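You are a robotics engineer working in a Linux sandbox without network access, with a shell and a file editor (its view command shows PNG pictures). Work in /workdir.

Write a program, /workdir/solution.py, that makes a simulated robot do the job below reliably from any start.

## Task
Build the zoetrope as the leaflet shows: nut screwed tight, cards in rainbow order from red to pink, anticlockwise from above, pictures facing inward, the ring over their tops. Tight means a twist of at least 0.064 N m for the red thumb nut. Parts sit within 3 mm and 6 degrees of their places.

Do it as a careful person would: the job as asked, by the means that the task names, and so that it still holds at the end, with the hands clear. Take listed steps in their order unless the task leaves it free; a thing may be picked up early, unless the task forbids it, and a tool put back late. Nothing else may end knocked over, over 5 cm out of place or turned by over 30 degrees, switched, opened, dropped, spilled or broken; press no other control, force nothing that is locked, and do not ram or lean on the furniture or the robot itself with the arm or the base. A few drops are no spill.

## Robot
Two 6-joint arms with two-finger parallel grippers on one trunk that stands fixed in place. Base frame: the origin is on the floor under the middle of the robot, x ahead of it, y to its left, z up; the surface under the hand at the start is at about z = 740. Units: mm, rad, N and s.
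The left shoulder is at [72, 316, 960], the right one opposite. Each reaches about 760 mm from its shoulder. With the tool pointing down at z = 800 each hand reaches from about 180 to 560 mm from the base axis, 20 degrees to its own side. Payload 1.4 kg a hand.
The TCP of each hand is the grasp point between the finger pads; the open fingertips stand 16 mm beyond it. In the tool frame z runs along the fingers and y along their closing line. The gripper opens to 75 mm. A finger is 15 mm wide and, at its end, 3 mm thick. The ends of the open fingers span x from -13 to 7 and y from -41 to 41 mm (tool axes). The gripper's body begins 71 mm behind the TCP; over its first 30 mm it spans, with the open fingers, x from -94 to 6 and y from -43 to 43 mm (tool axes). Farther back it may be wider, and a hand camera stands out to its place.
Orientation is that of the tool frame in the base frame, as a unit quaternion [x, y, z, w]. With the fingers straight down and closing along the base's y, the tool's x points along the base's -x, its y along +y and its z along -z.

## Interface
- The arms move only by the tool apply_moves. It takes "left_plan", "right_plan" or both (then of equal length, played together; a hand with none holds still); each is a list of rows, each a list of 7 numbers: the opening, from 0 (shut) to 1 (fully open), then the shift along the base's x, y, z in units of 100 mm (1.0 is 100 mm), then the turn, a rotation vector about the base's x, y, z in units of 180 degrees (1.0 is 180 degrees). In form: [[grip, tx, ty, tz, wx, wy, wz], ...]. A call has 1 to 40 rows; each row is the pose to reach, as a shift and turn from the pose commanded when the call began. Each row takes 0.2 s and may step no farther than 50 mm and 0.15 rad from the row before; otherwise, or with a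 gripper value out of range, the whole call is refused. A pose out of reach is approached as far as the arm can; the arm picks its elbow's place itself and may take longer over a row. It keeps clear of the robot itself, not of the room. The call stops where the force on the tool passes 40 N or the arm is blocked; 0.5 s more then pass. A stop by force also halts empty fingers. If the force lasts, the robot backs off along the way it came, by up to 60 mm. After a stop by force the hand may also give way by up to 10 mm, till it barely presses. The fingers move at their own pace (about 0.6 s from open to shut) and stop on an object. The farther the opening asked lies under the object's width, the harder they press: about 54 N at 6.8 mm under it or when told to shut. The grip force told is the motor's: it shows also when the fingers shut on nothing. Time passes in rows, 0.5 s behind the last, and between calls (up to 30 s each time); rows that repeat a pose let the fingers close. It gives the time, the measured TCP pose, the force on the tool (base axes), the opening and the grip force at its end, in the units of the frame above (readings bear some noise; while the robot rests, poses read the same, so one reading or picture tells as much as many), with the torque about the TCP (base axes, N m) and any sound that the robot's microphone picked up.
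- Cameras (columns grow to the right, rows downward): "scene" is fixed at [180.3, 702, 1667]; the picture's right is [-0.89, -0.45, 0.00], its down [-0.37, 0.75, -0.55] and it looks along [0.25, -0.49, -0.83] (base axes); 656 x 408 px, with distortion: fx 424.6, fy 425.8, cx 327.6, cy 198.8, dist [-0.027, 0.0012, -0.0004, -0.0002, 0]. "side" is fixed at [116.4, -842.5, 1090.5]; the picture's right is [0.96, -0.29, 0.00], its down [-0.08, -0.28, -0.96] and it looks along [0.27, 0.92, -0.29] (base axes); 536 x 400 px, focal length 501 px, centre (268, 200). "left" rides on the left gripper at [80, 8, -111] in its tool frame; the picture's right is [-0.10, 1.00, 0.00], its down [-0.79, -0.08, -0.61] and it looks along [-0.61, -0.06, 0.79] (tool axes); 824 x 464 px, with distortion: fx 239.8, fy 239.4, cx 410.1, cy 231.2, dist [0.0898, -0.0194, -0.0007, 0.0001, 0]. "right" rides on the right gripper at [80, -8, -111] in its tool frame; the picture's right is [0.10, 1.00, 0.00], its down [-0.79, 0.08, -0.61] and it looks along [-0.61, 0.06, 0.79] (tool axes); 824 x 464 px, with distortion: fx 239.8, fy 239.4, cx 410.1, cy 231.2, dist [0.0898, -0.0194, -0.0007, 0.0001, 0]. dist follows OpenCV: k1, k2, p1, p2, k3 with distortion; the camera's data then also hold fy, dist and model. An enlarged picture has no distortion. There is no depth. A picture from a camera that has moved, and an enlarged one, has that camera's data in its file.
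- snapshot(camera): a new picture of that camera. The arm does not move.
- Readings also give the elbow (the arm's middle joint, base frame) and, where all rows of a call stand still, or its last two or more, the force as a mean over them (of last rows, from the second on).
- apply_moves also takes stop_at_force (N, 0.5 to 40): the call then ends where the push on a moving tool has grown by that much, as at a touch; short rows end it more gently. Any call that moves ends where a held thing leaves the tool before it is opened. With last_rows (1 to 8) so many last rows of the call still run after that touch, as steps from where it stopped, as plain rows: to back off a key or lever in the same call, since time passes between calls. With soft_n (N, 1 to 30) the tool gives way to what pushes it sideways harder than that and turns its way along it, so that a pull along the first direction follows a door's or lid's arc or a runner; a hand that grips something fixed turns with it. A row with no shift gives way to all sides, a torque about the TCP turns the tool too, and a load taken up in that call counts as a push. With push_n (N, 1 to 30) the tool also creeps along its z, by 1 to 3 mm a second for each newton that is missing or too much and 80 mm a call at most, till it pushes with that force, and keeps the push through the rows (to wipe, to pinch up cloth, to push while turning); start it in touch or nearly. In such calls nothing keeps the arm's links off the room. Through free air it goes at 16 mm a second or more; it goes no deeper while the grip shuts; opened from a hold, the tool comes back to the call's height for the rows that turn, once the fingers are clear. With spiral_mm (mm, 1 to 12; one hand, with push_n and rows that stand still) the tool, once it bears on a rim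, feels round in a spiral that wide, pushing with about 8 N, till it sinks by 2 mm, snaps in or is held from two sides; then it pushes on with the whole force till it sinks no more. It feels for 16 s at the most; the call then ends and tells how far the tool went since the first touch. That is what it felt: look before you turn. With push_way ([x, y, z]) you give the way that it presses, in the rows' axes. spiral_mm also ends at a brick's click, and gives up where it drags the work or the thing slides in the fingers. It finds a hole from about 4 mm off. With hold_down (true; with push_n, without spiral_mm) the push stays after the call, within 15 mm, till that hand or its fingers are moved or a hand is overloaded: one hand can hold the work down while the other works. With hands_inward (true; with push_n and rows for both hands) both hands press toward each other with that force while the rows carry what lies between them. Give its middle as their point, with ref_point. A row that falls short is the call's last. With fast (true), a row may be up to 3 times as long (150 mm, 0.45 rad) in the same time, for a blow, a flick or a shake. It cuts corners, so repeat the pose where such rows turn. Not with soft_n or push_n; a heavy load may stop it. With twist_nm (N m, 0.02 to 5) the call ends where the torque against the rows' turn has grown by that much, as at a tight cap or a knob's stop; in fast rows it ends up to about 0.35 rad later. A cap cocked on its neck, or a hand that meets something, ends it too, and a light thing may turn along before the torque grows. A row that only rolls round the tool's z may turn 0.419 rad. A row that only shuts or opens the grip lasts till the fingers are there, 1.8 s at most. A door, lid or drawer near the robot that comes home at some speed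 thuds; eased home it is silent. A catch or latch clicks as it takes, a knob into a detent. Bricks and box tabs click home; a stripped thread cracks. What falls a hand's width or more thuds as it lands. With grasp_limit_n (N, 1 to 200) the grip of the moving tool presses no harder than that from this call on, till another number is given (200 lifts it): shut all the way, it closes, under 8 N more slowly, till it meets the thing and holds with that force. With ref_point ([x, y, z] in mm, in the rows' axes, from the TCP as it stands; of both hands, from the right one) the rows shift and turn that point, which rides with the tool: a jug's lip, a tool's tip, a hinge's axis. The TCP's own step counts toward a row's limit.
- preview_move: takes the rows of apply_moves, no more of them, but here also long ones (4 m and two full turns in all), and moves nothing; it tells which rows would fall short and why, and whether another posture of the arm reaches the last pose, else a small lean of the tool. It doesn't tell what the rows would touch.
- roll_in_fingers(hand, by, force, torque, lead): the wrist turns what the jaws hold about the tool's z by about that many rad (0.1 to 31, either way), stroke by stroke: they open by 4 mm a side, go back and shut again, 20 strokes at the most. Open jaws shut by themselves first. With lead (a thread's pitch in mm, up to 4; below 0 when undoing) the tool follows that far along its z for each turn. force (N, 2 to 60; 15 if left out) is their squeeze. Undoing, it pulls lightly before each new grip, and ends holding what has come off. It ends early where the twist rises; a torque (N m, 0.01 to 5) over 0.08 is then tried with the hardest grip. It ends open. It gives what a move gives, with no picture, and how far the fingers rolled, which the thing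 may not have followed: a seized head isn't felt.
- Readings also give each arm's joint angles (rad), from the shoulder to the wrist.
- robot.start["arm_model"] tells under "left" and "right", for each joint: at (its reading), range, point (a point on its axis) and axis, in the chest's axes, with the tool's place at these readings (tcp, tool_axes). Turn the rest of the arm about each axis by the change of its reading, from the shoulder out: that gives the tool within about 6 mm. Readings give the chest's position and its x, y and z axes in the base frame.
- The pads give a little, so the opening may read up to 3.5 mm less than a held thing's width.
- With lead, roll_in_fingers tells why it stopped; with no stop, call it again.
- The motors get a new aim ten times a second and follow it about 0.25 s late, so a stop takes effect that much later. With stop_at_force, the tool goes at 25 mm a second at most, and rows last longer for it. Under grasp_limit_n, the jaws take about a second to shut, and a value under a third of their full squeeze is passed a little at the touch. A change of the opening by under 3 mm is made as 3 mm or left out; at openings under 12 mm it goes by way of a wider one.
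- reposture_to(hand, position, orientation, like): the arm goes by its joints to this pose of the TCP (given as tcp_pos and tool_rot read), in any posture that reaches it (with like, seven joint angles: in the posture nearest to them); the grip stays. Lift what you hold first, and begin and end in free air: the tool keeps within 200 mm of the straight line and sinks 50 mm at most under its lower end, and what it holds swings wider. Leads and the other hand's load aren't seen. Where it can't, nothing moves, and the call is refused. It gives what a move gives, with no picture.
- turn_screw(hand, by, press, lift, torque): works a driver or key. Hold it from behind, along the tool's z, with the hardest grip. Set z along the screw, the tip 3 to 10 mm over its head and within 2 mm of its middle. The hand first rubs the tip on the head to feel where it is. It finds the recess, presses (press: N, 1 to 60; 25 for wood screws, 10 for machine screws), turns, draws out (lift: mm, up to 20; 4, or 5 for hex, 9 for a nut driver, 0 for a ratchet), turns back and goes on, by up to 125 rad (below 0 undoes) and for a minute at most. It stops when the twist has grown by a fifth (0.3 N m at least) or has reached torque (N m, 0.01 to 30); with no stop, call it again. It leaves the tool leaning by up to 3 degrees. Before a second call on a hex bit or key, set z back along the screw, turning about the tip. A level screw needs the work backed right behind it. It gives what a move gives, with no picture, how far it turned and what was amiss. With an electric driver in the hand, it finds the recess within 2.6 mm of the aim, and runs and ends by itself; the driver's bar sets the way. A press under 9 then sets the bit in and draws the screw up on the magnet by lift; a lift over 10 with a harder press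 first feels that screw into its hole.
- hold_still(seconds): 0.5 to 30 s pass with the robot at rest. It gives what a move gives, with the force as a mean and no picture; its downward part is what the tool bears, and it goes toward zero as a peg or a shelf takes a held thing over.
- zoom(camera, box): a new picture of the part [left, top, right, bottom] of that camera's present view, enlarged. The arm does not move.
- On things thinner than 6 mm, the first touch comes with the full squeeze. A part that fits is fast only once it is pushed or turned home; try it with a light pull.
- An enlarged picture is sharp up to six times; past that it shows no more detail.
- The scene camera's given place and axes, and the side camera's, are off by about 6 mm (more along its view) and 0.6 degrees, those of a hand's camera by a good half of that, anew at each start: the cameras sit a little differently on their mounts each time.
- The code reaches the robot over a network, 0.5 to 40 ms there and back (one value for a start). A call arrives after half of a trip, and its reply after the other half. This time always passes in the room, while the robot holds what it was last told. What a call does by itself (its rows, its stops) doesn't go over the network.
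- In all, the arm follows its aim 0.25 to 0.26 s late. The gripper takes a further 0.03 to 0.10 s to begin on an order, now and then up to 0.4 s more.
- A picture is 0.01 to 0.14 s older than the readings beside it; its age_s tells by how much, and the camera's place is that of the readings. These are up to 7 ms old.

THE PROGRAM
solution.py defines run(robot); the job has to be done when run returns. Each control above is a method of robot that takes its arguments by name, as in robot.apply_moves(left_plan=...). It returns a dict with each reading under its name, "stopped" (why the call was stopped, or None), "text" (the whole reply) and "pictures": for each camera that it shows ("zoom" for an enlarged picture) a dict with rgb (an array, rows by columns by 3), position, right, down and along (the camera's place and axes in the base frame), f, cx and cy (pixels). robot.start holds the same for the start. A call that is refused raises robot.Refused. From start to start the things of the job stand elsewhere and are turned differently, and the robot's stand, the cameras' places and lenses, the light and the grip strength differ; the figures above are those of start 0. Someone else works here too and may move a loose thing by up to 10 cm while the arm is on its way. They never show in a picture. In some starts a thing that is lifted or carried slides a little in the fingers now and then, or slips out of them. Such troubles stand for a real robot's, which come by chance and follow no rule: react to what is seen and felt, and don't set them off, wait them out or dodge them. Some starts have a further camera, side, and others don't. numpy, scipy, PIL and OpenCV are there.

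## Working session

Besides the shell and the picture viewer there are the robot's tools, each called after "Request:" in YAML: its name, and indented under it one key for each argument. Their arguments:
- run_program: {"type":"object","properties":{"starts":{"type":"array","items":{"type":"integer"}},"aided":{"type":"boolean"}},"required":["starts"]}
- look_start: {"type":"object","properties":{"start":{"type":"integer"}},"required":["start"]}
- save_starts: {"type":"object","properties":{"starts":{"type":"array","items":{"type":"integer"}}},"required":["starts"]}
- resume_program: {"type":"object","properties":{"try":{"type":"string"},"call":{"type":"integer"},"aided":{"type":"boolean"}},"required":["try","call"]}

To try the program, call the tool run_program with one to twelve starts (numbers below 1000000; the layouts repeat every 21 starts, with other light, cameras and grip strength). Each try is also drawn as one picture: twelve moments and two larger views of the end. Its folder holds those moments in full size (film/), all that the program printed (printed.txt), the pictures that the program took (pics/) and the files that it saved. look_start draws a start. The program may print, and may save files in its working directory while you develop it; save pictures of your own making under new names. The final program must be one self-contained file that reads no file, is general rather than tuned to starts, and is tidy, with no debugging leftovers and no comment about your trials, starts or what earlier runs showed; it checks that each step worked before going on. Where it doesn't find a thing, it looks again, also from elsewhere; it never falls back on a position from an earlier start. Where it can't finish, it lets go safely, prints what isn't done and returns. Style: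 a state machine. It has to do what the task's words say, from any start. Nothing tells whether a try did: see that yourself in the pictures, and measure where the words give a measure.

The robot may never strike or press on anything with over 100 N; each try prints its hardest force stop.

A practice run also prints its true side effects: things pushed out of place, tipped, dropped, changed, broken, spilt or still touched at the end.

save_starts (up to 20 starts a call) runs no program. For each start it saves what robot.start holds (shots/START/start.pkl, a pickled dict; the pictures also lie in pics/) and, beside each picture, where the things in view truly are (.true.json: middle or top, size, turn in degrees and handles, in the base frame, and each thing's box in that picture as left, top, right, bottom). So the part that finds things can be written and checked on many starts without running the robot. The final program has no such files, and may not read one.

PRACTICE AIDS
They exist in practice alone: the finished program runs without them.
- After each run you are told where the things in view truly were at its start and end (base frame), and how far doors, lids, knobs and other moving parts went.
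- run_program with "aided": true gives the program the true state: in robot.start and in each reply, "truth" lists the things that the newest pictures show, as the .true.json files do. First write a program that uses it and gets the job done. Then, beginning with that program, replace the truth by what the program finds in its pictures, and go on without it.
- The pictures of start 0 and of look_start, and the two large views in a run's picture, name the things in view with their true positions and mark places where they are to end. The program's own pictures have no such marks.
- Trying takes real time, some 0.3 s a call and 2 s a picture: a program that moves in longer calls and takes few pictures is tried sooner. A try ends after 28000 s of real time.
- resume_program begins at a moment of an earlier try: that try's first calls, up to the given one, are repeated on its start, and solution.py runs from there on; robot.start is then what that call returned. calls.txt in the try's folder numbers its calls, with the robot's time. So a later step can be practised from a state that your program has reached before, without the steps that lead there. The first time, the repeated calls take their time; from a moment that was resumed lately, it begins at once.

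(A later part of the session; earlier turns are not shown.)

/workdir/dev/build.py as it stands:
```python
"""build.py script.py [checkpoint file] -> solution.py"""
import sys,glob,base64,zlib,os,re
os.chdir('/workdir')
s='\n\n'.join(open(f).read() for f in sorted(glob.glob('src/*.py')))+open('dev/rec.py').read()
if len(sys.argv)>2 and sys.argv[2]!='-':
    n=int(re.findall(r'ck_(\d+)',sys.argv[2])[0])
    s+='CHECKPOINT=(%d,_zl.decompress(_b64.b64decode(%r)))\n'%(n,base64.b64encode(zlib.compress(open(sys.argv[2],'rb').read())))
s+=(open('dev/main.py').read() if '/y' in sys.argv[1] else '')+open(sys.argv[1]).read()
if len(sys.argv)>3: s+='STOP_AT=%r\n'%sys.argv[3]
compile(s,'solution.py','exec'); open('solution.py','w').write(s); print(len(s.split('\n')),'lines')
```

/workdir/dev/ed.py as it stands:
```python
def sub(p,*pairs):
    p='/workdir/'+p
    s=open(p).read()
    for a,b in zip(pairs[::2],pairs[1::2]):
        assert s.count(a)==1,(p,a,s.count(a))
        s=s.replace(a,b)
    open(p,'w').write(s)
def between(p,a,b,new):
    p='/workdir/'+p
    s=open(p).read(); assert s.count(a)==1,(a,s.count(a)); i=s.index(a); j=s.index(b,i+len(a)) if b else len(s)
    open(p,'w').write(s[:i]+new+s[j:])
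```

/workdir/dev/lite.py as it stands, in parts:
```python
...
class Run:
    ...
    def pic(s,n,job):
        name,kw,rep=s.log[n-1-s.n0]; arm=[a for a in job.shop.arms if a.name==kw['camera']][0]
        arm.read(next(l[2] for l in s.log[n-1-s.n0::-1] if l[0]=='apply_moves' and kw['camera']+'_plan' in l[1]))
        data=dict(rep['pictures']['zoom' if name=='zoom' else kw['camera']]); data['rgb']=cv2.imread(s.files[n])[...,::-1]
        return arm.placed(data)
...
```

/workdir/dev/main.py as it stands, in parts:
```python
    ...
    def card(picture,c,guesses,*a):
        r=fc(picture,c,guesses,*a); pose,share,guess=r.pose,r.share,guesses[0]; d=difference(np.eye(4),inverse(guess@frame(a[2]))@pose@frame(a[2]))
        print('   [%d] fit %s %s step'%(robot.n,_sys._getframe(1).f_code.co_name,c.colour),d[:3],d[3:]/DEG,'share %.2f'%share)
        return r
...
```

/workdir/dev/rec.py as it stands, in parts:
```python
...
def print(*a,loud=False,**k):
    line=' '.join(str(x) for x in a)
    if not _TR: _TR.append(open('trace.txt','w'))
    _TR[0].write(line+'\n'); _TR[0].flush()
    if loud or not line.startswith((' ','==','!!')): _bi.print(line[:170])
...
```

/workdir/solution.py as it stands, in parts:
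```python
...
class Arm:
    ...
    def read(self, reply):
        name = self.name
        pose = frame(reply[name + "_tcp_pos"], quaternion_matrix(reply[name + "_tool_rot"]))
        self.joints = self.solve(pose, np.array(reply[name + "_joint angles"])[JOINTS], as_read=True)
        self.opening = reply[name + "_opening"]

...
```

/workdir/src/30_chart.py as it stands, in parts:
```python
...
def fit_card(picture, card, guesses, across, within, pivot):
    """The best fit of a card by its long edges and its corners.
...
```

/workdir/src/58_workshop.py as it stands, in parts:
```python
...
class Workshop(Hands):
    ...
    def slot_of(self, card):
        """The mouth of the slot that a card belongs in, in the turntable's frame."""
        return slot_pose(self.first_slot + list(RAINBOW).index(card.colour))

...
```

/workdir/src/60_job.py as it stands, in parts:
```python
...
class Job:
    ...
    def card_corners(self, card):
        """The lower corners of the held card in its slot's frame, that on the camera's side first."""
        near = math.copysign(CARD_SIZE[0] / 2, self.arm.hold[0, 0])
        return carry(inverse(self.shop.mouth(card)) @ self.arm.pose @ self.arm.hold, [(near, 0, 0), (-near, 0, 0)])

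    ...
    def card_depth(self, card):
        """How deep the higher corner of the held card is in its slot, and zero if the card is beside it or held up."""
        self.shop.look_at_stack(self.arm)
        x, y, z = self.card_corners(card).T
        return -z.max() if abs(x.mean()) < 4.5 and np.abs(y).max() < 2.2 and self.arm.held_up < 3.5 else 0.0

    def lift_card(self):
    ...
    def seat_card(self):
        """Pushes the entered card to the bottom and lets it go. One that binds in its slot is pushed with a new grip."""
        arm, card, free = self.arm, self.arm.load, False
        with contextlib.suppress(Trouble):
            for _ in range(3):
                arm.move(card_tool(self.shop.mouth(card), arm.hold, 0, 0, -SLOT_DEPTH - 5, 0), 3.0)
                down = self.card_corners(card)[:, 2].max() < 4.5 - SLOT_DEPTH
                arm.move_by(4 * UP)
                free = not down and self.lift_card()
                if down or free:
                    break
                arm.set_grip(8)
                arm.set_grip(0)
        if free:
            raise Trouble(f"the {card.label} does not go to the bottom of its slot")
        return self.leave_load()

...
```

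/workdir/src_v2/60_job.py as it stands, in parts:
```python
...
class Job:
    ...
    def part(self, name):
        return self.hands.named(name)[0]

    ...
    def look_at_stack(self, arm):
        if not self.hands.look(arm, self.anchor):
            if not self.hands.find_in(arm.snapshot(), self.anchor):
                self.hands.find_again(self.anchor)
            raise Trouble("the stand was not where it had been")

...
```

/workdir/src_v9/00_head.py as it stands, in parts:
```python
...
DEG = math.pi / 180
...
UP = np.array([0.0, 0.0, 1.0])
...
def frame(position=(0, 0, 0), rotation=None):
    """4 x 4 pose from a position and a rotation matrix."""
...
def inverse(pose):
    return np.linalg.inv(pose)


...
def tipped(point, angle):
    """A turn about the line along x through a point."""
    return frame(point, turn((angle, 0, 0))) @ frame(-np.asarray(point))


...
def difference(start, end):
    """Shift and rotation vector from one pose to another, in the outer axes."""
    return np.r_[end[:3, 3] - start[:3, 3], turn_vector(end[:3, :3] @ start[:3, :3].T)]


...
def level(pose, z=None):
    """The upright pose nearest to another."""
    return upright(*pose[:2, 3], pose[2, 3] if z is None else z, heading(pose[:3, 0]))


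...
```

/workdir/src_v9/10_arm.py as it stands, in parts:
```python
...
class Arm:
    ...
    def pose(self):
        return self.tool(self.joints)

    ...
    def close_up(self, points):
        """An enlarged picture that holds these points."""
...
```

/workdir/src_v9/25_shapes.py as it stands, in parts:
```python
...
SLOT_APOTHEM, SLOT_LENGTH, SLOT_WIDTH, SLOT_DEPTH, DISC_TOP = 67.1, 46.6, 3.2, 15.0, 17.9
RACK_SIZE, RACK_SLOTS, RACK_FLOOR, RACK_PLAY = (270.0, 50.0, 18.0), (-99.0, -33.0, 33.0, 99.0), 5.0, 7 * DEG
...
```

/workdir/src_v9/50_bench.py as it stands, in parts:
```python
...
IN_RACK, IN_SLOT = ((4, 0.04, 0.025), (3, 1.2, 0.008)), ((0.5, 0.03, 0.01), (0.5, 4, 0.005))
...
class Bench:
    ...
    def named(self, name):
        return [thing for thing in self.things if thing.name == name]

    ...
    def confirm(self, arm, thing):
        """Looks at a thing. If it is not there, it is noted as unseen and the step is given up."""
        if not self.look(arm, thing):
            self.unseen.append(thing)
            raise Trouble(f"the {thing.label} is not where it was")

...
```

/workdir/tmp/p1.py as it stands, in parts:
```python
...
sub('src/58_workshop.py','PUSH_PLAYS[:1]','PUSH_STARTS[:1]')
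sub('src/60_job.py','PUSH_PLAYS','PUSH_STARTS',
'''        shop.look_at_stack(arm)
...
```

```bash
cd /workdir && python3 - <<'E'
import sys; sys.path.insert(0,'dev')
from ed import *
sub('src/60_job.py','''                down = self.card_corners(card)[:, 2].max() < 4.5 - SLOT_DEPTH
''','''                x, y, z = self.card_corners(card).T
                down = z.max() < 1.8 - SLOT_DEPTH and abs(x.mean()) < 5.5 and np.abs(y).max() < 2.5
''')
E
grep -n "standing_card" runs/051_start88/trace.txt | head -8; cat dev/off.py | head -40
cat > tmp/s1.py <<'E'
"""regression of standing-card fits"""
import sys; sys.path.insert(0,'/workdir/dev')
from lite import *
rows=[]
for name in sys.argv[1:]:
    R=Run(name)
    for m in re.finditer(r'\[(\d+)\] fit standing_card (\w+) step \[(.*?)\] \[(.*?)\] share ([\d.]+)',R.trace):
        n=int(m[1]); old=np.array([float(x) for x in (m[3]+' '+m[4]).split()]+[float(m[5])])
        job=R.job(n); shop=job.shop; card=[c for c in shop.named('card') if c.colour==m[2]][0]
        if job.state not in('take_card','check_part','spin_turntable'): continue
        pics=[R.pic(n-1,job),R.pic(n,job)]; arm=pics[0].arm
        arm.close_up=lambda pts:pics.pop(0)
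        try:
            if job.state=='check_part':
                shop.look_at_stack(arm); card.pose=shop.part('turntable').pose@shop.slot_of(card)@frame(-SLOT_DEPTH*UP); kind=IN_SLOT
            else:
                shop.confirm(arm,next(b for b in card.group if b.name in('rack','turntable'))); kind=IN_RACK
        except Trouble as e: print(name,n,e); continue
        guesses=[level(card.pose)@tipped(7*UP,t) for t in (0,RACK_PLAY,-RACK_PLAY)]
        fit=fit_card(shop.close_up(arm,card),card,guesses,*kind,7*UP)
        d=difference(np.eye(4),inverse(guesses[0]@frame(7*UP))@fit.pose@frame(7*UP)); new=np.r_[d[:3],d[3:]/DEG,fit.share]
        rows.append((job.state,old,new))
        if np.abs(new-old)[:6].max()>1.0 or new[6]<0.7: print(name,n,job.state,m[2],old,new,flush=True)
for st in('take_card','check_part','spin_turntable'):
    A=np.array([r[2] for r in rows if r[0]==st]); B=np.array([r[1] for r in rows if r[0]==st])
    if len(A): print(st,len(A)); print('old',np.percentile(B,[0,5,50,95,100],axis=0)); print('new',np.percentile(A,[0,5,50,95,100],axis=0))
E
time python3 tmp/s1.py 051_start88 051_start70 051_start116 051_start101 051_start96 051_start86 050_start48 050_start54 048_start42 048_start65 048_start50 048_start51 2>&1 | tail -70
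```

```text
179:   [306] fit standing_card orange step [-1.32  0.08 -0.95] [-1.36 -0.27  0.03] share 0.98
184:   [321] fit standing_card blue step [-0.15  0.26 -0.16] [-1.63  0.02  0.2 ] share 0.92
213:   [351] fit standing_card blue step [ 0.16 -0.21 -1.24] [-2.15  0.12 -0.2 ] share 1.00
218:   [355] fit standing_card teal step [-0.18  0.33 -0.94] [-3.4  -0.31 -0.61] share 1.00
220:   [358] fit standing_card teal step [-0.3   0.32 -0.64] [-3.44 -0.21 -0.51] share 1.00
261:   [397] fit standing_card teal step [-0.32  0.11 -1.08] [-0.87 -0.32 -0.53] share 1.00
266:   [401] fit standing_card green step [-0.27  0.03 -0.63] [-3.53 -0.14  0.02] share 1.00
303:   [436] fit standing_card green step [-0.66 -0.15 -1.35] [-0.03 -0.45 -0.07] share 1.00
"""offline harness: loads src and a recorded run"""
import sys,glob,pickle,os,json,time,numpy as np,cv2
sys.path.insert(0,'/workdir/dev')
from kin import layout
for _f in sorted(glob.glob('/workdir/src/*.py')):
    exec(compile(open(_f).read(),_f,'exec'),globals())
np.set_printoptions(precision=2,suppress=True,linewidth=170)
class Fake:
    def __init__(s,st): s.start=st
exec(open('/workdir/dev/rec.py').read()); del print
FILES={}
def load(d,ck=None):
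    st,log=pickle.load(open(d+'/calls.pkl','rb'))
    r=Fake(st)
    if ck:
        global STATE
        STATE=thaw(open(ck,'rb').read(),r); B=getattr(STATE,'hands',STATE); arms={a.name:a for a in B.arms}; n0=int(ck.split('_')[-1][:-4])
    else: arms={n:Arm(r,n) for n in('left','right')}; n0=0
    pics={}; files=[f for f in sorted(glob.glob(d+'/pics/*.png'),key=lambda f:int(os.path.basename(f).split('_')[0])) if not os.path.basename(f).startswith('000_')]
    files=files[len(files)-sum(l[0] in('zoom','snapshot') for l in log):]
    for i,(name,kw,rep) in enumerate(log):
        if 'left_tcp_pos' in rep:
            for a in arms.values():
                if name not in('zoom','snapshot') : a.read(rep)
        if name in('zoom','snapshot'): f=files.pop(0)
        if name in('zoom','snapshot'): FILES[i+1+n0]=f
        if name in('zoom','snapshot') and kw['camera'] in arms:
            key='zoom' if name=='zoom' else kw['camera']
            data=dict(rep['pictures'][key]); data['rgb']=cv2.imread(f)[...,::-1]
            p=arms[kw['camera']].placed(data); p.n=i+1+n0; p.zoom=name=='zoom'; pics[p.n]=p
    return arms,pics,log
def truth(s):
    out={}
    for t in layout(s%21): out.setdefault(t['name'],[]).append(t)
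    return out
def overlay(p,items,scale=2,crop=None,gain=1.3,margin=0.015,reach=3,camera=None):
    """items: list of (pose, outlines)"""
    im=np.clip(p.image*gain,0,255).astype(np.uint8); im=cv2.resize(im,None,fx=scale,fy=scale,interpolation=cv2.INTER_CUBIC)
    allp=[]
    for pose,ol in items:
051_start101 505 check_part purple [-0.43 -0.01 -2.02  0.46 -0.33 -0.43  0.97] [-0.04 -0.05 -0.68  0.49 -0.03 -0.49  0.9 ]
051_start101 533 check_part pink [-0.38 -0.16 -0.79  0.36 -0.28  0.3   0.95] [-0.05 -0.19  0.27  0.39 -0.04  0.24  0.87]
051_start96 360 check_part blue [ 0.49 -0.61 -1.17  1.37  0.34  0.04  1.  ] [ 0.07 -0.53  0.27  1.38  0.04  0.03  0.94]
051_start96 398 check_part teal [ 0.39 -0.08 -1.69 -1.97  0.28  0.09  0.92] [ 0.04 -0.04 -0.43 -1.95  0.03  0.13  1.  ]
051_start96 428 check_part green [ 0.22 -0.32 -1.4  -2.14  0.34 -0.68  0.9 ] [-0.01 -0.26 -0.39 -2.15 -0.01 -0.61  0.86]
051_start96 577 check_part red [-0.35  0.02 -1.17 -1.65 -0.25 -0.13  1.  ] [-0.04  0.   -0.1  -1.61 -0.03 -0.2   0.92]
051_start86 420 take_card green [ 2.3  -0.14 -0.63 -4.23 -0.03 -0.03  1.  ] [-0.01 -0.09 -0.04 -4.2  -0.   -0.02  1.  ]
051_start86 460 check_part green [-0.46  0.08 -1.29  0.75 -0.33 -0.31  1.  ] [-0.06  0.04  0.03  0.77 -0.04 -0.37  0.92]
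051_start86 503 check_part yellow [-0.31 -0.24 -1.56 -1.68 -0.22 -0.29  1.  ] [-0.02 -0.25 -0.53 -1.63 -0.02 -0.36  0.91]
051_start86 548 check_part purple [-0.02 -0.09 -2.53  0.08 -0.    0.17  0.03] [ 0.   -0.18 -0.    1.2   0.    0.15  0.05]
051_start86 562 take_card purple [-6.65 -0.48 -1.2  -1.64 -0.28 -0.46  0.36] [-8.07 -0.55 -1.46 -1.71 -0.34 -0.46  0.35]
051_start86 576 take_card purple [ 2.15 -0.4   0.4  -1.97  0.1  -0.38  0.3 ] [-9.64 -0.3  -1.81 -1.92 -0.41 -0.21  0.39]
051_start86 579 take_card purple [ 1.72 -0.51  0.32 -1.96  0.06 -0.8   0.33] [-9.   -0.36 -1.66 -1.95 -0.39 -0.3   0.39]
051_start86 582 take_card purple [ 5.91 -0.91  1.09 -2.06  0.25 -1.24  0.34] [-9.2  -0.83 -1.71 -2.19 -0.38 -0.53  0.38]
051_start86 585 take_card purple [-1.9  -0.59 -0.35 -2.02 -0.09 -0.93  0.34] [-8.9  -0.38 -1.64 -1.98 -0.38 -0.49  0.41]
051_start86 588 take_card purple [-3.5  -0.54 -0.64 -2.07 -0.15 -0.57  0.39] [-8.91 -0.48 -1.64 -2.06 -0.38 -0.37  0.39]
051_start86 591 take_card purple [-7.92 -0.47 -1.47 -2.03 -0.34 -0.58  0.38] [-9.32 -0.24 -1.73 -1.97 -0.39 -0.    0.41]
050_start48 385 take_card green [ 0.67  0.33 -1.18 -1.72 -0.24 -0.45  1.  ] [ 0.82  0.32 -0.17 -1.66  0.   -0.5   0.93]
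050_start48 412 check_part green [-0.42 -0.24 -1.64 -1.63 -0.33 -0.55  0.9 ] [-0.03 -0.28 -0.29 -1.55 -0.03 -0.67  0.82]
050_start54 437 check_part blue [ 0.45 -0.04 -1.28  0.11  0.32  0.33  1.  ] [0.06 0.01 0.02 0.12 0.04 0.33 0.94]
050_start54 469 check_part teal [ 0.43  0.23 -1.37  2.12  0.32  0.    1.  ] [ 0.05  0.29 -0.07  2.11  0.04 -0.01  0.94]
050_start54 473 take_card green [-0.04 -0.17 -0.32 -3.75  0.11 -0.09  0.7 ] [-0.17 -0.14 -0.07 -3.74  0.01 -0.08  0.69]
048_start42 403 check_part green [-0.41  0.04 -1.67  0.53 -0.29 -0.11  1.  ] [-0.04 -0.01 -0.32  0.56 -0.03 -0.16  0.92]
048_start42 438 check_part yellow [-0.43 -0.28 -1.32 -1.49 -0.31 -0.24  0.97] [-0.05 -0.32  0.01 -1.43 -0.03 -0.36  0.9 ]
048_start42 502 check_part pink [ 0.37 -0.4  -0.85  0.28  0.26  0.03  1.  ] [ 0.05 -0.35  0.23  0.27  0.03  0.    0.93]
048_start42 506 take_card red [-0.76  0.23 -1.32 -1.63 -0.32 -0.14  1.  ] [-0.48  0.21 -0.1  -1.57 -0.04 -0.22  0.93]
048_start42 540 take_card orange [-1.13 -0.01 -1.34  0.24 -0.33 -0.26  0.95] [-0.83 -0.07 -0.08  0.24 -0.06 -0.29  0.83]
048_start65 361 check_part blue [ 0.38  0.01 -1.65 -0.11  0.28  0.07  1.  ] [ 0.04  0.13 -0.43 -0.12  0.03  0.07  0.94]
048_start65 500 check_part yellow [-0.45 -0.04 -0.91 -0.02 -0.29 -0.33  0.97] [-0.07 -0.13  0.43  0.05 -0.04 -0.48  0.87]
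048_start65 550 spin_turntable blue [ 0.48 -0.05 -1.25 -2.28  0.29  0.42  0.97] [ 0.24 -0.06 -0.12 -2.21  0.03  0.51  0.86]
048_start65 633 check_part red [-0.53  0.04 -1.46 -0.25 -0.36 -0.29  1.  ] [-0.07 -0.07  0.19 -0.16 -0.05 -0.47  0.9 ]
048_start50 403 check_part blue [ 0.5   0.   -1.29 -0.15  0.36  0.28  1.  ] [ 0.06  0.09  0.17 -0.15  0.04  0.25  0.96]
048_start50 470 check_part green [-0.31  0.32 -1.68  1.71 -0.23 -0.11  1.  ] [-0.02  0.29 -0.62  1.73 -0.02 -0.14  0.92]
048_start50 474 take_card yellow [ 2.72 -0.74  0.29 -2.62  0.19 -0.85  0.66] [-1.04  0.61 -0.04 -1.93 -0.05 -0.17  0.93]
048_start50 506 check_part yellow [-0.41 -0.01 -1.1   0.79 -0.31 -0.41  0.97] [-0.05 -0.05  0.08  0.81 -0.03 -0.45  0.9 ]
048_start50 534 check_part purple [ 0.38  0.54 -0.8  -1.17  0.27  0.11  1.  ] [ 0.05  0.58  0.26 -1.17  0.03  0.1   0.9 ]
048_start51 589 check_part red [ 0.42 -0.24 -0.57 -2.2   0.31 -0.14  1.  ] [ 0.06 -0.18  0.59 -2.19  0.04 -0.13  0.91]
take_card 118
old [[-7.92 -0.91 -1.47 -4.41 -0.36 -1.24  0.3 ]
 [-1.84 -0.55 -1.18 -4.23 -0.26 -0.63  0.39]
 [ 0.02  0.01 -0.29 -2.04 -0.01 -0.06  0.96]
 [ 2.31  0.78  0.41  0.14  0.22  0.27  1.  ]
 [ 5.91  1.77  1.09  2.58  0.34  0.43  1.  ]]
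new [[-9.64 -0.83 -1.81 -4.4  -0.41 -0.89  0.35]
 [-8.19 -0.43 -1.48 -4.2  -0.34 -0.55  0.41]
 [-0.07  0.07 -0.06 -2.02 -0.   -0.05  0.93]
 [ 1.23  0.77  0.08  0.14  0.04  0.28  1.  ]
 [ 2.98  1.77  0.49  2.57  0.34  0.41  1.  ]]
check_part 93
old [[-0.66 -1.2  -2.53 -2.44 -0.45 -0.86  0.03]
 [-0.45 -0.41 -1.85 -2.2  -0.33 -0.55  0.9 ]
 [ 0.01 -0.04 -1.21  0.    0.01 -0.06  1.  ]
 [ 0.43  0.31 -0.24  1.77  0.33  0.61  1.  ]
 [ 0.5   0.55  0.31  2.34  0.36  1.35  1.  ]]
new [[-0.66 -1.18 -2.49 -2.44 -0.45 -0.92  0.05]
 [-0.06 -0.37 -1.4  -2.2  -0.05 -0.59  0.87]
 [-0.   -0.05 -0.38  0.02 -0.   -0.07  0.94]
 [ 0.06  0.29  0.46  1.79  0.04  0.61  1.  ]
 [ 0.17  0.58  1.3   2.34  0.15  1.34  1.  ]]
spin_turntable 9
old [[-1.76 -0.79 -1.25 -2.28 -0.27 -0.82  0.79]
 [-1.37 -0.75 -1.17 -2.03 -0.19 -0.68  0.81]
 [ 0.15 -0.29 -0.77 -0.17  0.08 -0.21  0.97]
 [ 0.81  0.05  0.11  1.15  0.3   0.38  1.  ]
 [ 0.98  0.11  0.11  1.87  0.3   0.42  1.  ]]
new [[-1.76 -0.82 -0.77 -2.21 -0.27 -0.91  0.74]
 [-1.37 -0.81 -0.52 -2.05 -0.17 -0.73  0.75]
 [-0.16 -0.3  -0.09 -0.16  0.   -0.21  0.95]
 [ 0.55  0.07  0.    1.15  0.04  0.46  1.  ]
 [ 0.75  0.16  0.02  1.87  0.05  0.51  1.  ]]
real	1m4.237s
user	1m2.509s
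sys	0m1.294s
```

```bash
cd /workdir && cp -r src src_v10 && python3 dev/build.py dev/main.py && python3 -c "import ast;ast.parse(open('solution.py').read())"
```

```text
2897 lines
```

Request:
run_program:
  starts: [14,16,19,20,43,45]

```text
start 14: the program ran to its end; ended at 917 s after 686 calls; force stops 0; side effects: none; picture: runs/052_start14/film.png
truly, at the start (base frame, mm): spindle stand middle [530.0, 170.0, 797.0], turned -14.0 degrees; brass collar middle [592.0, 48.0, 746.0], turned -102.0 degrees; brass collar middle [639.0, 63.0, 746.0], turned 158.0 degrees; slotted turntable middle [619.0, -161.0, 760.0], turned 19.0 degrees; red picture card middle [399.0, 302.0, 788.0], turned 90.0 degrees; orange picture card middle [554.0, 381.0, 788.0], turned 122.0 degrees; yellow picture card middle [400.0, 434.0, 788.0], turned 90.0 degrees; green picture card middle [485.0, 493.0, 788.0], turned 122.0 degrees; teal picture card middle [589.0, 325.0, 788.0], turned 122.0 degrees; blue picture card middle [401.0, 500.0, 788.0], turned 90.0 degrees; purple picture card middle [520.0, 437.0, 788.0], turned 122.0 degrees; pink picture card middle [400.0, 368.0, 788.0], turned 90.0 degrees; black rim ring middle [405.0, -312.0, 748.0], turned 107.0 degrees; red thumb nut middle [415.0, 92.0, 747.0], turned -68.0 degrees; card rack middle [401.0, 401.0, 749.0], turned -90.0 degrees; card rack middle [538.0, 410.0, 749.0], turned -58.0 degrees
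truly, at the end (base frame, mm): spindle stand middle [377.0, -1.0, 797.0], turned -54.0 degrees; brass collar middle [378.0, -1.0, 786.0], turned -131.0 degrees; brass collar middle [378.0, -1.0, 838.0], turned -15.0 degrees; slotted turntable middle [378.0, -1.0, 812.0], turned -103.0 degrees; red picture card middle [311.0, 14.0, 838.0], turned -103.0 degrees; orange picture card middle [320.0, -37.0, 838.0], turned -58.0 degrees; yellow picture card middle [362.0, -67.0, 838.0], turned -13.0 degrees; green picture card middle [413.0, -59.0, 838.0], turned 32.0 degrees; teal picture card middle [444.0, -16.0, 838.0], turned 77.0 degrees; blue picture card middle [435.0, 35.0, 838.0], turned 122.0 degrees; purple picture card middle [393.0, 66.0, 838.0], turned 167.0 degrees; pink picture card middle [341.0, 57.0, 838.0], turned -148.0 degrees; black rim ring middle [377.0, 1.0, 877.0], turned 154.0 degrees; red thumb nut middle [377.0, -1.0, 852.0], turned -131.0 degrees; card rack middle [401.0, 401.0, 749.0], turned -90.0 degrees; card rack middle [538.0, 410.0, 749.0], turned -59.0 degrees
The zoetrope is built.

start 16: the program ran to its end; ended at 815 s after 562 calls; force stops 0; side effects: none; picture: runs/052_start16/film.png
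truly, at the start (base frame, mm): spindle stand middle [506.0, 155.0, 797.0], turned -86.0 degrees; brass collar middle [382.0, 84.0, 746.0], turned -60.0 degrees; brass collar middle [542.0, 53.0, 746.0], turned -35.0 degrees; slotted turntable middle [582.0, -124.0, 760.0], turned -91.0 degrees; red picture card middle [379.0, 201.0, 788.0], turned 91.0 degrees; orange picture card middle [534.0, 376.0, 788.0], turned 87.0 degrees; yellow picture card middle [376.0, 332.0, 788.0], turned 91.0 degrees; green picture card middle [540.0, 507.0, 788.0], turned 87.0 degrees; teal picture card middle [531.0, 310.0, 788.0], turned 87.0 degrees; blue picture card middle [375.0, 398.0, 788.0], turned 91.0 degrees; purple picture card middle [537.0, 442.0, 788.0], turned 87.0 degrees; pink picture card middle [378.0, 267.0, 788.0], turned 91.0 degrees; black rim ring middle [400.0, -284.0, 748.0], turned -94.0 degrees; red thumb nut middle [508.0, -6.0, 747.0], turned 162.0 degrees; card rack middle [378.0, 300.0, 749.0], turned -89.0 degrees; card rack middle [537.0, 408.0, 749.0], turned -93.0 degrees
truly, at the end (base frame, mm): spindle stand middle [356.0, 23.0, 797.0], turned -134.0 degrees; brass collar middle [356.0, 23.0, 786.0], turned -33.0 degrees; brass collar middle [357.0, 23.0, 838.0], turned -50.0 degrees; slotted turntable middle [356.0, 23.0, 812.0], turned -83.0 degrees; red picture card middle [379.0, 201.0, 788.0], turned 91.0 degrees; orange picture card middle [533.0, 376.0, 788.0], turned 87.0 degrees; yellow picture card middle [423.0, 32.0, 839.0], turned 97.0 degrees; green picture card middle [399.0, 78.0, 838.0], turned 142.0 degrees; teal picture card middle [348.0, 90.0, 838.0], turned -173.0 degrees; blue picture card middle [303.0, 65.0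, 838.0], turned -128.0 degrees; purple picture card middle [289.0, 15.0, 838.0], turned -83.0 degrees; pink picture card middle [327.0, 329.0, 741.0], turned 1.0 degrees; black rim ring middle [400.0, -284.0, 748.0], turned -94.0 degrees; red thumb nut middle [356.0, 23.0, 852.0], turned 172.0 degrees; card rack middle [378.0, 300.0, 749.0], turned -89.0 degrees; card rack middle [536.0, 409.0, 749.0], turned -93.0 degrees
insert_card: the left arm was stopped: stopped in row 10 (left hand): the held thing left the tool; the commanded pose is now the measured one
find_part: the pink card stands neither in its slot nor in its rack
find_part: the pink card stands neither in its slot nor in its rack
find_part: the pink card stands neither in its slot nor in its rack
find_part: the pink card stands neither in its slot nor in its rack
find_part: the pink card stands neither in its slot nor in its rack
find_part: the pink card stands neither in its slot nor in its rack
find_part: the pink card stands neither in its slot nor in its rack
Not done: the step 'find_part' and those after it.

start 19: the program ran to its end; ended at 980 s after 802 calls; force stops 0; side effects: none; picture: runs/052_start19/film.png
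truly, at the start (base frame, mm): spindle stand middle [511.0, 108.0, 797.0], turned 98.0 degrees; brass collar middle [367.0, 19.0, 746.0], turned 50.0 degrees; brass collar middle [381.0, -100.0, 746.0], turned 145.0 degrees; slotted turntable middle [540.0, -134.0, 760.0], turned 8.0 degrees; red picture card middle [310.0, 205.0, 788.0], turned 83.0 degrees; orange picture card middle [490.0, 308.0, 788.0], turned 114.0 degrees; yellow picture card middle [326.0, 336.0, 788.0], turned 83.0 degrees; green picture card middle [437.0, 429.0, 788.0], turned 114.0 degrees; teal picture card middle [516.0, 247.0, 788.0], turned 114.0 degrees; blue picture card middle [333.0, 402.0, 788.0], turned 83.0 degrees; purple picture card middle [463.0, 368.0, 788.0], turned 114.0 degrees; pink picture card middle [318.0, 270.0, 788.0], turned 83.0 degrees; black rim ring middle [380.0, -342.0, 748.0], turned -73.0 degrees; red thumb nut middle [389.0, -210.0, 747.0], turned -17.0 degrees; card rack middle [323.0, 303.0, 749.0], turned -97.0 degrees; card rack middle [478.0, 339.0, 749.0], turned -66.0 degrees
truly, at the end (base frame, mm): spindle stand middle [382.0, 35.0, 797.0], turned 67.0 degrees; brass collar middle [382.0, 36.0, 786.0], turned 60.0 degrees; brass collar middle [382.0, 36.0, 838.0], turned -112.0 degrees; slotted turntable middle [382.0, 36.0, 812.0], turned 46.0 degrees; red picture card middle [431.0, -11.0, 838.0], turned 46.0 degrees; orange picture card middle [450.0, 37.0, 838.0], turned 91.0 degrees; yellow picture card middle [429.0, 85.0, 838.0], turned 136.0 degrees; green picture card middle [381.0, 104.0, 838.0], turned -179.0 degrees; teal picture card middle [333.0, 83.0, 838.0], turned -134.0 degrees; blue picture card middle [315.0,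 35.0, 838.0], turned -89.0 degrees; purple picture card middle [335.0, -12.0, 838.0], turned -44.0 degrees; pink picture card middle [383.0, -31.0, 838.0], turned 1.0 degrees; black rim ring middle [383.0, 36.0, 877.0], turned -78.0 degrees; red thumb nut middle [382.0, 35.0, 852.0], turned -39.0 degrees; card rack middle [323.0, 303.0, 749.0], turned -97.0 degrees; card rack middle [478.0, 338.0, 749.0], turned -66.0 degrees
fit_ring: the ring is not where it was
The zoetrope is built.

start 20: the program ran to its end; ended at 934 s after 693 calls; force stops 0; side effects: none; picture: runs/052_start20/film.png
truly, at the start (base frame, mm): spindle stand middle [487.0, 93.0, 797.0], turned -66.0 degrees; brass collar middle [622.0, 15.0, 746.0], turned 151.0 degrees; brass collar middle [347.0, 88.0, 746.0], turned -52.0 degrees; slotted turntable middle [542.0, -102.0, 760.0], turned 175.0 degrees; red picture card middle [419.0, 249.0, 788.0], turned 100.0 degrees; orange picture card middle [597.0, 313.0, 788.0], turned 114.0 degrees; yellow picture card middle [396.0, 379.0, 788.0], turned 100.0 degrees; green picture card middle [544.0, 434.0, 788.0], turned 114.0 degrees; teal picture card middle [623.0, 252.0, 788.0], turned 114.0 degrees; blue picture card middle [384.0, 444.0, 788.0], turned 100.0 degrees; purple picture card middle [570.0, 374.0, 788.0], turned 114.0 degrees; pink picture card middle [407.0, 314.0, 788.0], turned 100.0 degrees; black rim ring middle [489.0, -381.0, 748.0], turned 74.0 degrees; red thumb nut middle [334.0, -40.0, 747.0], turned -154.0 degrees; card rack middle [403.0, 347.0, 749.0], turned -80.0 degrees
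truly, at the end (base frame, mm): spindle stand middle [358.0, 92.0, 797.0], turned -77.0 degrees; brass collar middle [358.0, 92.0, 838.0], turned 177.0 degrees; brass collar middle [358.0, 92.0, 786.0], turned 48.0 degrees; slotted turntable middle [358.0, 92.0, 812.0], turned -152.0 degrees; red picture card middle [293.0, 113.0, 838.0], turned -107.0 degrees; orange picture card middle [298.0, 61.0, 838.0], turned -62.0 degrees; yellow picture card middle [338.0, 28.0, 838.0], turned -17.0 degrees; green picture card middle [390.0, 33.0, 838.0], turned 28.0 degrees; teal picture card middle [423.0, 72.0, 838.0], turned 73.0 degrees; blue picture card middle [418.0, 124.0, 838.0], turned 118.0 degrees; purple picture card middle [378.0, 157.0, 838.0], turned 163.0 degrees; pink picture card middle [326.0, 152.0, 838.0], turned -152.0 degrees; black rim ring middle [359.0, 93.0, 877.0], turned 77.0 degrees; red thumb nut middle [358.0, 92.0, 852.0], turned -92.0 degrees; card rack middle [402.0, 347.0, 749.0], turned -80.0 degrees; card rack middle [569.0, 349.0, 749.0], turned -67.0 degrees
The zoetrope is built.

start 43: the program ran to its end; ended at 1116 s after 937 calls; force stops 0; side effects: none; picture: runs/052_start43/film.png
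truly, at the start (base frame, mm): spindle stand middle [552.0, 119.0, 797.0], turned 177.0 degrees; brass collar middle [624.0, -33.0, 746.0], turned -93.0 degrees; brass collar middle [414.0, 134.0, 746.0], turned -162.0 degrees; slotted turntable middle [481.0, -64.0, 760.0], turned -73.0 degrees; red picture card middle [347.0, 228.0, 788.0], turned 75.0 degrees; orange picture card middle [566.0, 310.0, 788.0], turned 119.0 degrees; yellow picture card middle [380.0, 356.0, 788.0], turned 75.0 degrees; green picture card middle [503.0, 426.0, 788.0], turned 119.0 degrees; teal picture card middle [598.0, 252.0, 788.0], turned 119.0 degrees; blue picture card middle [397.0, 420.0, 788.0], turned 75.0 degrees; purple picture card middle [535.0, 368.0, 788.0], turned 119.0 degrees; pink picture card middle [364.0, 292.0, 788.0], turned 75.0 degrees; black rim ring middle [420.0, -278.0, 748.0], turned -87.0 degrees; red thumb nut middle [335.0, 28.0, 747.0], turned -167.0 degrees; card rack middle [373.0, 324.0, 749.0], turned -105.0 degrees; card rack middle [552.0, 339.0, 749.0], turned -61.0 degrees
truly, at the end (base frame, mm): spindle stand middle [380.0, 0.0, 797.0], turned 124.0 degrees; brass collar middle [380.0, 1.0, 838.0], turned 101.0 degrees; brass collar middle [380.0, 1.0, 786.0], turned 136.0 degrees; slotted turntable middle [380.0, 1.0, 812.0], turned 111.0 degrees; red picture card middle [318.0, 29.0, 838.0], turned -114.0 degrees; orange picture card middle [317.0, -24.0, 838.0], turned -69.0 degrees; yellow picture card middle [352.0, -61.0, 838.0], turned -24.0 degrees; green picture card middle [404.0, -62.0, 838.0], turned 21.0 degrees; teal picture card middle [442.0, -26.0, 838.0], turned 66.0 degrees; blue picture card middle [443.0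, 26.0, 838.0], turned 111.0 degrees; purple picture card middle [407.0, 62.0, 838.0], turned 156.0 degrees; pink picture card middle [356.0, 64.0, 838.0], turned -159.0 degrees; black rim ring middle [380.0, 3.0, 877.0], turned -67.0 degrees; red thumb nut middle [380.0, 0.0, 852.0], turned 137.0 degrees; card rack middle [373.0, 324.0, 749.0], turned -105.0 degrees; card rack middle [553.0, 340.0, 749.0], turned -62.0 degrees
insert_card: the blue card does not go into its slot
The zoetrope is built.

start 45: the program ran to its end; ended at 1026 s after 741 calls; force stops 0; side effects: none; picture: runs/052_start45/film.png
truly, at the start (base frame, mm): spindle stand middle [525.0, 26.0, 797.0], turned 99.0 degrees; brass collar middle [683.0, 13.0, 746.0], turned -36.0 degrees; brass collar middle [658.0, 218.0, 746.0], turned -36.0 degrees; slotted turntable middle [470.0, -177.0, 760.0], turned -84.0 degrees; red picture card middle [336.0, 231.0, 788.0], turned 90.0 degrees; orange picture card middle [459.0, 272.0, 788.0], turned 90.0 degrees; yellow picture card middle [337.0, 363.0, 788.0], turned 90.0 degrees; green picture card middle [460.0, 404.0, 788.0], turned 90.0 degrees; teal picture card middle [458.0, 206.0, 788.0], turned 90.0 degrees; blue picture card middle [337.0, 429.0, 788.0], turned 90.0 degrees; purple picture card middle [459.0, 338.0, 788.0], turned 90.0 degrees; pink picture card middle [336.0, 297.0, 788.0], turned 90.0 degrees; black rim ring middle [516.0, -404.0, 748.0], turned -66.0 degrees; red thumb nut middle [560.0, 218.0, 747.0], turned -175.0 degrees; card rack middle [338.0, 330.0, 749.0], turned -90.0 degrees; card rack middle [460.0, 305.0, 749.0], turned -90.0 degrees
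truly, at the end (base frame, mm): spindle stand middle [358.0, 34.0, 797.0], turned 76.0 degrees; brass collar middle [358.0, 34.0, 786.0], turned -65.0 degrees; brass collar middle [358.0, 35.0, 838.0], turned -29.0 degrees; slotted turntable middle [358.0, 35.0, 812.0], turned -38.0 degrees; red picture card middle [411.0, -6.0, 838.0], turned 52.0 degrees; orange picture card middle [426.0, 43.0, 838.0], turned 96.0 degrees; yellow picture card middle [400.0, 89.0, 838.0], turned 142.0 degrees; green picture card middle [350.0, 102.0, 838.0], turned -173.0 degrees; teal picture card middle [305.0, 77.0, 838.0], turned -128.0 degrees; blue picture card middle [291.0, 27.0, 838.0], turned -83.0 degrees; purple picture card middle [317.0, -17.0, 838.0], turned -38.0 degrees; pink picture card middle [366.0, -32.0, 838.0], turned 7.0 degrees; black rim ring middle [359.0, 34.0, 877.0], turned -25.0 degrees; red thumb nut middle [358.0, 34.0, 852.0], turned 80.0 degrees; card rack middle [337.0, 330.0, 749.0], turned -91.0 degrees; card rack middle [461.0, 305.0, 749.0], turned -90.0 degrees
start_nut: the nut is not where it was
The zoetrope is built.
```

```bash
cd /workdir; grep -n "pink" runs/052_start16/trace.txt | head -20; grep -n -B25 -A12 "held thing left" runs/052_start16/trace.txt | cut -c1-200 | head -80
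```

```text
13:    pink card [382.39 266.95 745.  ]
356: [491 t=668] pick(left pink card tilt0 lean0)
358:   [495] fit standing_card pink step [ 0.88 -0.81  0.13] [-1.76  0.02  0.4 ] share 0.70
367:   [510] fit standing_card pink step [ -0.22   0.   -10.7 ] [-0.   -0.12 -0.  ] share 0.00
369:   [513] fit standing_card pink step [-0.   0.2 -0. ] [ 0.11 -0.   -0.01] share 0.04
371:find_part: the pink card stands neither in its slot nor in its rack
375:   [518] fit standing_card pink step [-0.   -0.   -0.02] [ 0. -0. -0.] share 0.00
377:   [521] fit standing_card pink step [-0.    0.44 -0.  ] [-0.02  0.   -0.02] share 0.06
379:find_part: the pink card stands neither in its slot nor in its rack
383:   [526] fit standing_card pink step [ -0.22   0.   -10.57] [-0.   -0.12 -0.  ] share 0.00
385:   [529] fit standing_card pink step [ 9.01 -0.29 -1.92] [-0.94  0.87 -0.01] share 0.02
387:find_part: the pink card stands neither in its slot nor in its rack
391:   [534] fit standing_card pink step [0.03 0.   1.28] [-0.    0.01  0.  ] share 0.00
393:   [537] fit standing_card pink step [-0.   0.4 -0. ] [ 2.27  0.   -0.02] share 0.04
395:find_part: the pink card stands neither in its slot nor in its rack
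399:   [542] fit standing_card pink step [ -0.22   0.   -10.56] [-0.   -0.12 -0.  ] share 0.00
401:   [545] fit standing_card pink step [0.   0.78 0.  ] [ 2.89 -0.   -0.04] share 0.04
403:find_part: the pink card stands neither in its slot nor in its rack
407:   [550] fit standing_card pink step [-0.  0.  0.] [ 0.  0. -0.] share 0.00
409:   [553] fit standing_card pink step [-0.   -0.16 -0.  ] [-0.74  0.    0.01] share 0.04
335-   [479] fit look turntable step [-1.7   1.15  3.67] [-0.32 -0.04 -0.  ] share 0.96 at [358.5   22.37 795.67]
336-   [479] fit slots share 1.00 at [359.09  21.66 794.62] yaw -80.8
337-  [479] card_corners -> [-18.97  -0.54   3.26  26.56  -0.74   9.82] lag [-0.61  0.93  0.4 ]
338-   [481] fit look_at_load purple step [ 0.15  0.1  -0.19] [ 0.57  0.16 -0.  ] share 0.91
339-   [482] fit look turntable step [-0.83  0.2   3.79] [-0.4  -0.07 -0.  ] share 1.00 at [358.61  22.44 795.79]
340-   [482] fit slots share 1.00 at [359.24  21.62 794.72] yaw -80.8
341-  [482] card_corners -> [-19.74  -0.03   2.    25.81  -0.12   8.43] lag [-0.65  0.34 -0.85]
342-  [482] aim_card -> True lag [-0.65  0.34 -0.85]
343-  [482] card_corners -> [-19.74  -0.03   2.    25.81  -0.12   8.43] lag [-0.65  0.34 -0.85]
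344-   [485] fit look turntable step [ 0.14 -1.18  3.51] [-0.29  0.11 -0.  ] share 1.00 at [357.56  21.27 795.51]
345-   [485] fit slots share 1.00 at [357.96  20.71 794.56] yaw -83.5
346-  [485] card_corners -> [-22.02   0.42  -9.76  23.97   0.84  -8.76] lag [-0.96 -0.78  0.07]
347-  [485] enter_slot -> True lag [-0.96 -0.78  0.07]
348-== checkpoint 485 t=663 next: seat_card (cpu 1)
349-  [486] card_corners -> [-21.88   1.05 -17.82  24.12   1.3  -17.34] lag [ 0.76 -0.18  2.36]
350-== checkpoint 489 t=668 next: check_part (cpu 0)
351-   [490] fit look turntable step [-2.19  1.48  4.44] [-0.3   0.03 -0.  ] share 1.00 at [358.83  23.16 796.44]
352-   [490] fit slots share 1.00 at [359.39  22.36 795.2 ] yaw -83.0
353-   [491] fit standing_card purple step [-0.01  0.19 -0.95] [-0.42  0.   -0.14] share 0.92
354-  [491] take_in -> True lag [ 0.23  0.87 -0.54]
355-== checkpoint 491 t=668 next: take_card (cpu 0)
356- [491 t=668] pick(left pink card tilt0 lean0)
357-   [494] fit look rack step [1.61 0.28 0.58] [ 0.03  0.13 -0.04] share 0.93 at [384.69 299.86 740.58]
358-   [495] fit standing_card pink step [ 0.88 -0.81  0.13] [-1.76  0.02  0.4 ] share 0.70
359-== checkpoint 501 t=687 next: insert_card (cpu 2)
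360:   [call 502] STOPPED stopped in row 10 (left hand): the held thing left the tool; the commanded pose is now the measured one
361-   [call 502 apply_moves] heard: thud
362-!! TROUBLE at call 502
363:insert_card: the left arm was stopped: stopped in row 10 (left hand): the held thing left the tool; the commanded pose is now the measured one
364-== checkpoint 503 t=691 next: find_part (cpu 0)
365-   [509] fit look turntable step [-1.52 -0.56  4.41] [-0.21  0.08 -0.  ] share 0.97 at [358.23  23.91 796.41]
366-   [509] fit slots share 1.00 at [358.29  23.9  796.03] yaw -82.9
367-   [510] fit standing_card pink step [ -0.22   0.   -10.7 ] [-0.   -0.12 -0.  ] share 0.00
368-  [510] take_in -> False lag [0.49 0.79 0.07]
369-   [513] fit standing_card pink step [-0.   0.2 -0. ] [ 0.11 -0.   -0.01] share 0.04
370-!! TROUBLE at call 513
371-find_part: the pink card stands neither in its slot nor in its rack
372-== checkpoint 513 t=711 next: find_part (cpu 0)
373-   [517] fit look turntable step [ 0.12 -0.23  4.39] [-0.28  0.12  0.  ] share 1.00 at [357.8   23.82 796.39]
374-   [517] fit slots share 0.94 at [358.02  23.46 795.58] yaw -83.3
375-   [518] fit standing_card pink step [-0.   -0.   -0.02] [ 0. -0. -0.] share 0.00
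```

```bash
cd /workdir && tail -60 runs/052_start43/trace.txt | cut -c1-200
```

```text
   [872] fit look_at_load orange step [ 0.02  0.12 -0.01] [ 0.13  0.02 -0.03] share 1.00
   [873] fit look turntable step [1.13 0.56 2.39] [0.04 0.06 0.  ] share 1.00 at [373.27  10.44 794.39]
   [873] fit slots share 0.12 at [371.98   9.97 794.44] yaw 155.2
   [873] fit slots share 0.00 at [373.27  10.44 794.39] yaw -179.3
  [873] card_corners -> [-20.69   0.43   3.45  24.85   0.51   9.97] lag [ 1.58  0.15 -0.08]
  [873] aim_card -> True lag [ 1.58  0.15 -0.08]
  [873] card_corners -> [-20.69   0.43   3.45  24.85   0.51   9.97] lag [ 1.58  0.15 -0.08]
   [876] fit look turntable step [ 0.33 -0.71  2.5 ] [ 0.02  0.01 -0.  ] share 1.00 at [373.7   10.72 794.5 ]
   [876] fit slots share 0.00 at [373.7   10.72 794.5 ] yaw 152.7
   [876] fit slots share 0.12 at [372.08   9.23 795.03] yaw 177.2
  [876] card_corners -> [-22.16   0.55 -10.26  23.84   0.3   -9.71] lag [ 1.35 -0.67 -0.06]
  [876] enter_slot -> True lag [ 1.35 -0.67 -0.06]
== checkpoint 876 t=1053 next: seat_card (cpu 4)
  [877] card_corners -> [-22.56   1.07 -17.81  23.44   1.06 -17.76] lag [1.54 0.25 2.21]
== checkpoint 880 t=1058 next: check_part (cpu 0)
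   [881] fit look turntable step [ 0.33 -0.96  2.53] [0.09 0.09 0.  ] share 0.95 at [374.18  11.26 794.53]
   [881] fit slots share 0.00 at [374.18  11.26 794.53] yaw 152.7
   [881] fit slots share 0.12 at [372.59   9.74 794.99] yaw 178.2
   [882] fit standing_card orange step [0.05 0.25 0.79] [ 1.83  0.03 -0.01] share 1.00
  [882] take_in -> True lag [ 1.2  -1.   -0.53]
== checkpoint 882 t=1058 next: fit_ring (cpu 1)
 [882 t=1058] pick(right ring tilt0 lean0)
   [887] fit look ring step [ 3.74 -2.04  0.14] [-0.16 -0.08 -0.  ] share 0.98 at [ 423.39 -270.74  740.14]
   [889] fit look ring step [-0.53 -0.02  0.27] [-0.16  0.01 -0.  ] share 1.00 at [ 422.86 -270.76  740.27]
   [894] fit look_at_load ring step [0.65 0.03 0.32] [-0.08 -0.01  0.  ] share 0.99 at [ 424.52 -270.72  763.89]
 [895 t=1082] hover(0.43, 144.9, [0. 0.])
   [896] fit look_at_load ring step [-0.07  0.03  0.11] [-0.01  0.    0.  ] share 0.82 at [372.5   10.37 898.82]
   [897] fit look nut step [-1.17  2.18  1.41] [-0.06  0.04 -0.  ] share 0.66 at [374.91   8.24 845.91]
   [901] fit look_at_load ring step [-0.01  0.02  0.03] [0.02 0.02 0.  ] share 0.87 at [376.54   7.99 887.21]
   [902] fit look nut step [ 1.07 -0.43  0.4 ] [ 0.06  0.01 -0.  ] share 0.67 at [374.2    9.13 844.9 ]
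   [906] fit look_at_load ring step [-0.02  0.02  0.02] [ 0.02 -0.03  0.  ] share 0.83 at [374.39   8.75 885.55]
   [907] fit look nut step [-0.33 -0.27  0.35] [ 0.08 -0.01 -0.  ] share 0.67 at [374.58   9.14 844.85]
   [910] fit look_at_load ring step [ 0.02 -0.02 -0.01] [0.06 0.03 0.  ] share 0.85 at [374.65   9.38 885.65]
   [911] fit look nut step [ 0.57 -0.26  0.66] [ 0.02  0.05 -0.  ] share 0.70 at [374.09   9.48 845.16]
  [911] hover -> None lag [-0.26 -0.77 -0.37]
  [918] touch_down -> None lag [-1.25 -1.04  2.7 ]
   [919] fit look nut step [ 0.8  -0.23  0.56] [-0.08  0.06 -0.  ] share 0.75 at [373.49   9.92 845.06]
   [920] fit ring_miss ring step [ 0.1  -0.    1.24] [ 0.86 -0.33  0.  ] share 0.87 at [373.49   9.19 867.07]
   [920] fit ring_miss nut step [ 0.17 -2.26  0.  ] [-0.  0.  0.] share 0.78 at [374.19  12.07 842.87]
  [920] ring_miss -> [-0.7  -2.89 -2.19] lag [-1.25 -1.04  2.7 ]
   [923] fit look nut step [-0.39  0.41  0.62] [0.   0.07 0.  ] share 0.69 at [373.86   9.49 845.12]
   [924] fit ring_miss ring step [ 0.19 -0.02  1.18] [ 0.8  -0.45  0.  ] share 0.87 at [375.23  12.65 867.3 ]
   [924] fit ring_miss nut step [ 0.26 -2.11  0.  ] [-0.  0.  0.] share 0.73 at [374.42  11.54 843.1 ]
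  [924] ring_miss -> [ 0.82  1.11 -2.01] lag [-0.17 -0.45  3.  ]
   [927] fit look nut step [0.15 0.36 0.89] [-0.06  0.1  -0.  ] share 0.67 at [373.69   9.16 845.39]
   [928] fit ring_miss ring step [-0.08  0.22  1.04] [ 0.91 -0.37  0.  ] share 0.85 at [372.97  11.35 867.09]
   [928] fit ring_miss nut step [ 0.29 -2.49  0.  ] [-0.01  0.   -0.  ] share 0.77 at [374.37  11.58 842.9 ]
  [928] ring_miss -> [-1.4  -0.23 -2.49] lag [-1.29 -0.74  2.95]
   [931] fit look nut step [-0.06  0.03  0.9 ] [-0.09  0.06 -0.  ] share 0.69 at [373.95   9.15 845.4 ]
   [932] fit ring_miss ring step [0.21 0.16 0.99] [ 0.92 -0.33  0.  ] share 0.85 at [374.67  11.78 867.24]
   [932] fit ring_miss nut step [ 0.07 -2.2   0.  ] [-0.  0. -0.] share 0.78 at [374.72  11.22 843.04]
  [932] ring_miss -> [-0.05  0.57 -2.36] lag [-1.41 -0.65  3.14]
== checkpoint 934 t=1110 next: check_part (cpu 5)
   [935] fit look nut step [ 0.19 -0.92 -0.12] [ 0.13 -0.06 -0.  ] share 0.70 at [374.29  10.18 844.38]
   [936] fit ring_miss ring step [ 0.35  3.44 -1.9 ] [-0.13  0.16 -0.  ] share 0.85 at [374.26  12.57 867.69]
   [936] fit ring_miss nut step [ 0.17 -0.83  0.  ] [-0.  0.  0.] share 0.67 at [374.45  11.01 843.49]
  [936] ring_miss -> [-0.19  1.56 -0.88] lag [-0.24  0.09 -1.18]
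  [936] take_in -> True lag [-0.24  0.09 -1.18]
== checkpoint 936 t=1110 next: finish (cpu 1)
The zoetrope is built.
```

```bash
cd /workdir && ls runs/052_start43 | grep -v ck_; ls runs/052_start43/film; grep -l "held thing left" runs/*/trace.txt | while read f; do echo "$f: $(grep -B6 'STOPPED.*held thing left' $f | grep -E 'pick\(|STOPPED|checkpoint' | cut -c1-110 | tr '\n' '|')"; done; ls -d runs/0[3-5]*_start* | wc -l; cat runs/052_start16/calls.txt | sed -n '495,504p' | cut -c1-220
```

```text
calls.pkl
calls.txt
film
film.png
pics
printed.txt
solution.py
trace.txt
00_0s.png
01_41s.png
02_91s.png
03_137s.png
04_190s.png
05_276s.png
06_343s.png
07_498s.png
08_685s.png
09_845s.png
10_987s.png
11_1116s.png
runs/040_start17/trace.txt: == checkpoint 58 t=107 next: mount_collar (cpu 1)| [58 t=107] pick(right collar tilt30 lean0)|   [call 72] STOPPED stopped in row 5 (right hand): the held thing left the tool; the commanded pose is now th|== checkpoint 204 t=351 next: mount_turntable (cpu 0)|   [call 206] STOPPED stopped in row 20 (right hand): the held thing left the tool; the commanded pose is now |
runs/045_start31/trace.txt: == checkpoint 767 t=934 next: fit_ring (cpu 0)| [767 t=934] pick(right ring tilt0 lean0)|   [call 779] STOPPED stopped in row 9 (right hand): the held thing left the tool; the commanded pose is now t|
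runs/046_start33/trace.txt: == checkpoint 130 t=188 next: mount_collar (cpu 0)| [130 t=188] pick(right collar tilt38 lean0)|   [call 142] STOPPED stopped in row 8 (right hand): the held thing left the tool; the commanded pose is now t|
runs/047_start24/trace.txt: == checkpoint 140 t=214 next: mount_turntable (cpu 0)| [140 t=214] pick(right turntable tilt20 lean0)|   [call 154] STOPPED stopped in row 5 (right hand): the held thing left the tool; the commanded pose is now t|
runs/048_start27/trace.txt: == checkpoint 180 t=245 next: mount_turntable (cpu 5)|== checkpoint 185 t=260 next: mount_turntable (cpu 0)|   [call 186] STOPPED stopped in row 13 (right hand): the held thing left the tool; the commanded pose is now |
runs/052_start16/trace.txt: == checkpoint 491 t=668 next: take_card (cpu 0)| [491 t=668] pick(left pink card tilt0 lean0)|== checkpoint 501 t=687 next: insert_card (cpu 2)|   [call 502] STOPPED stopped in row 10 (left hand): the held thing left the tool; the commanded pose is now t|
92
495 678.1 s zoom
496 679.9 s apply_moves
497 681.6 s apply_moves
498 682.3 s apply_moves
499 683.8 s apply_moves
500 684.5 s apply_moves
501 686.9 s apply_moves
502 690.4 s apply_moves
503 691.1 s apply_moves
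504 697.5 s apply_moves
```

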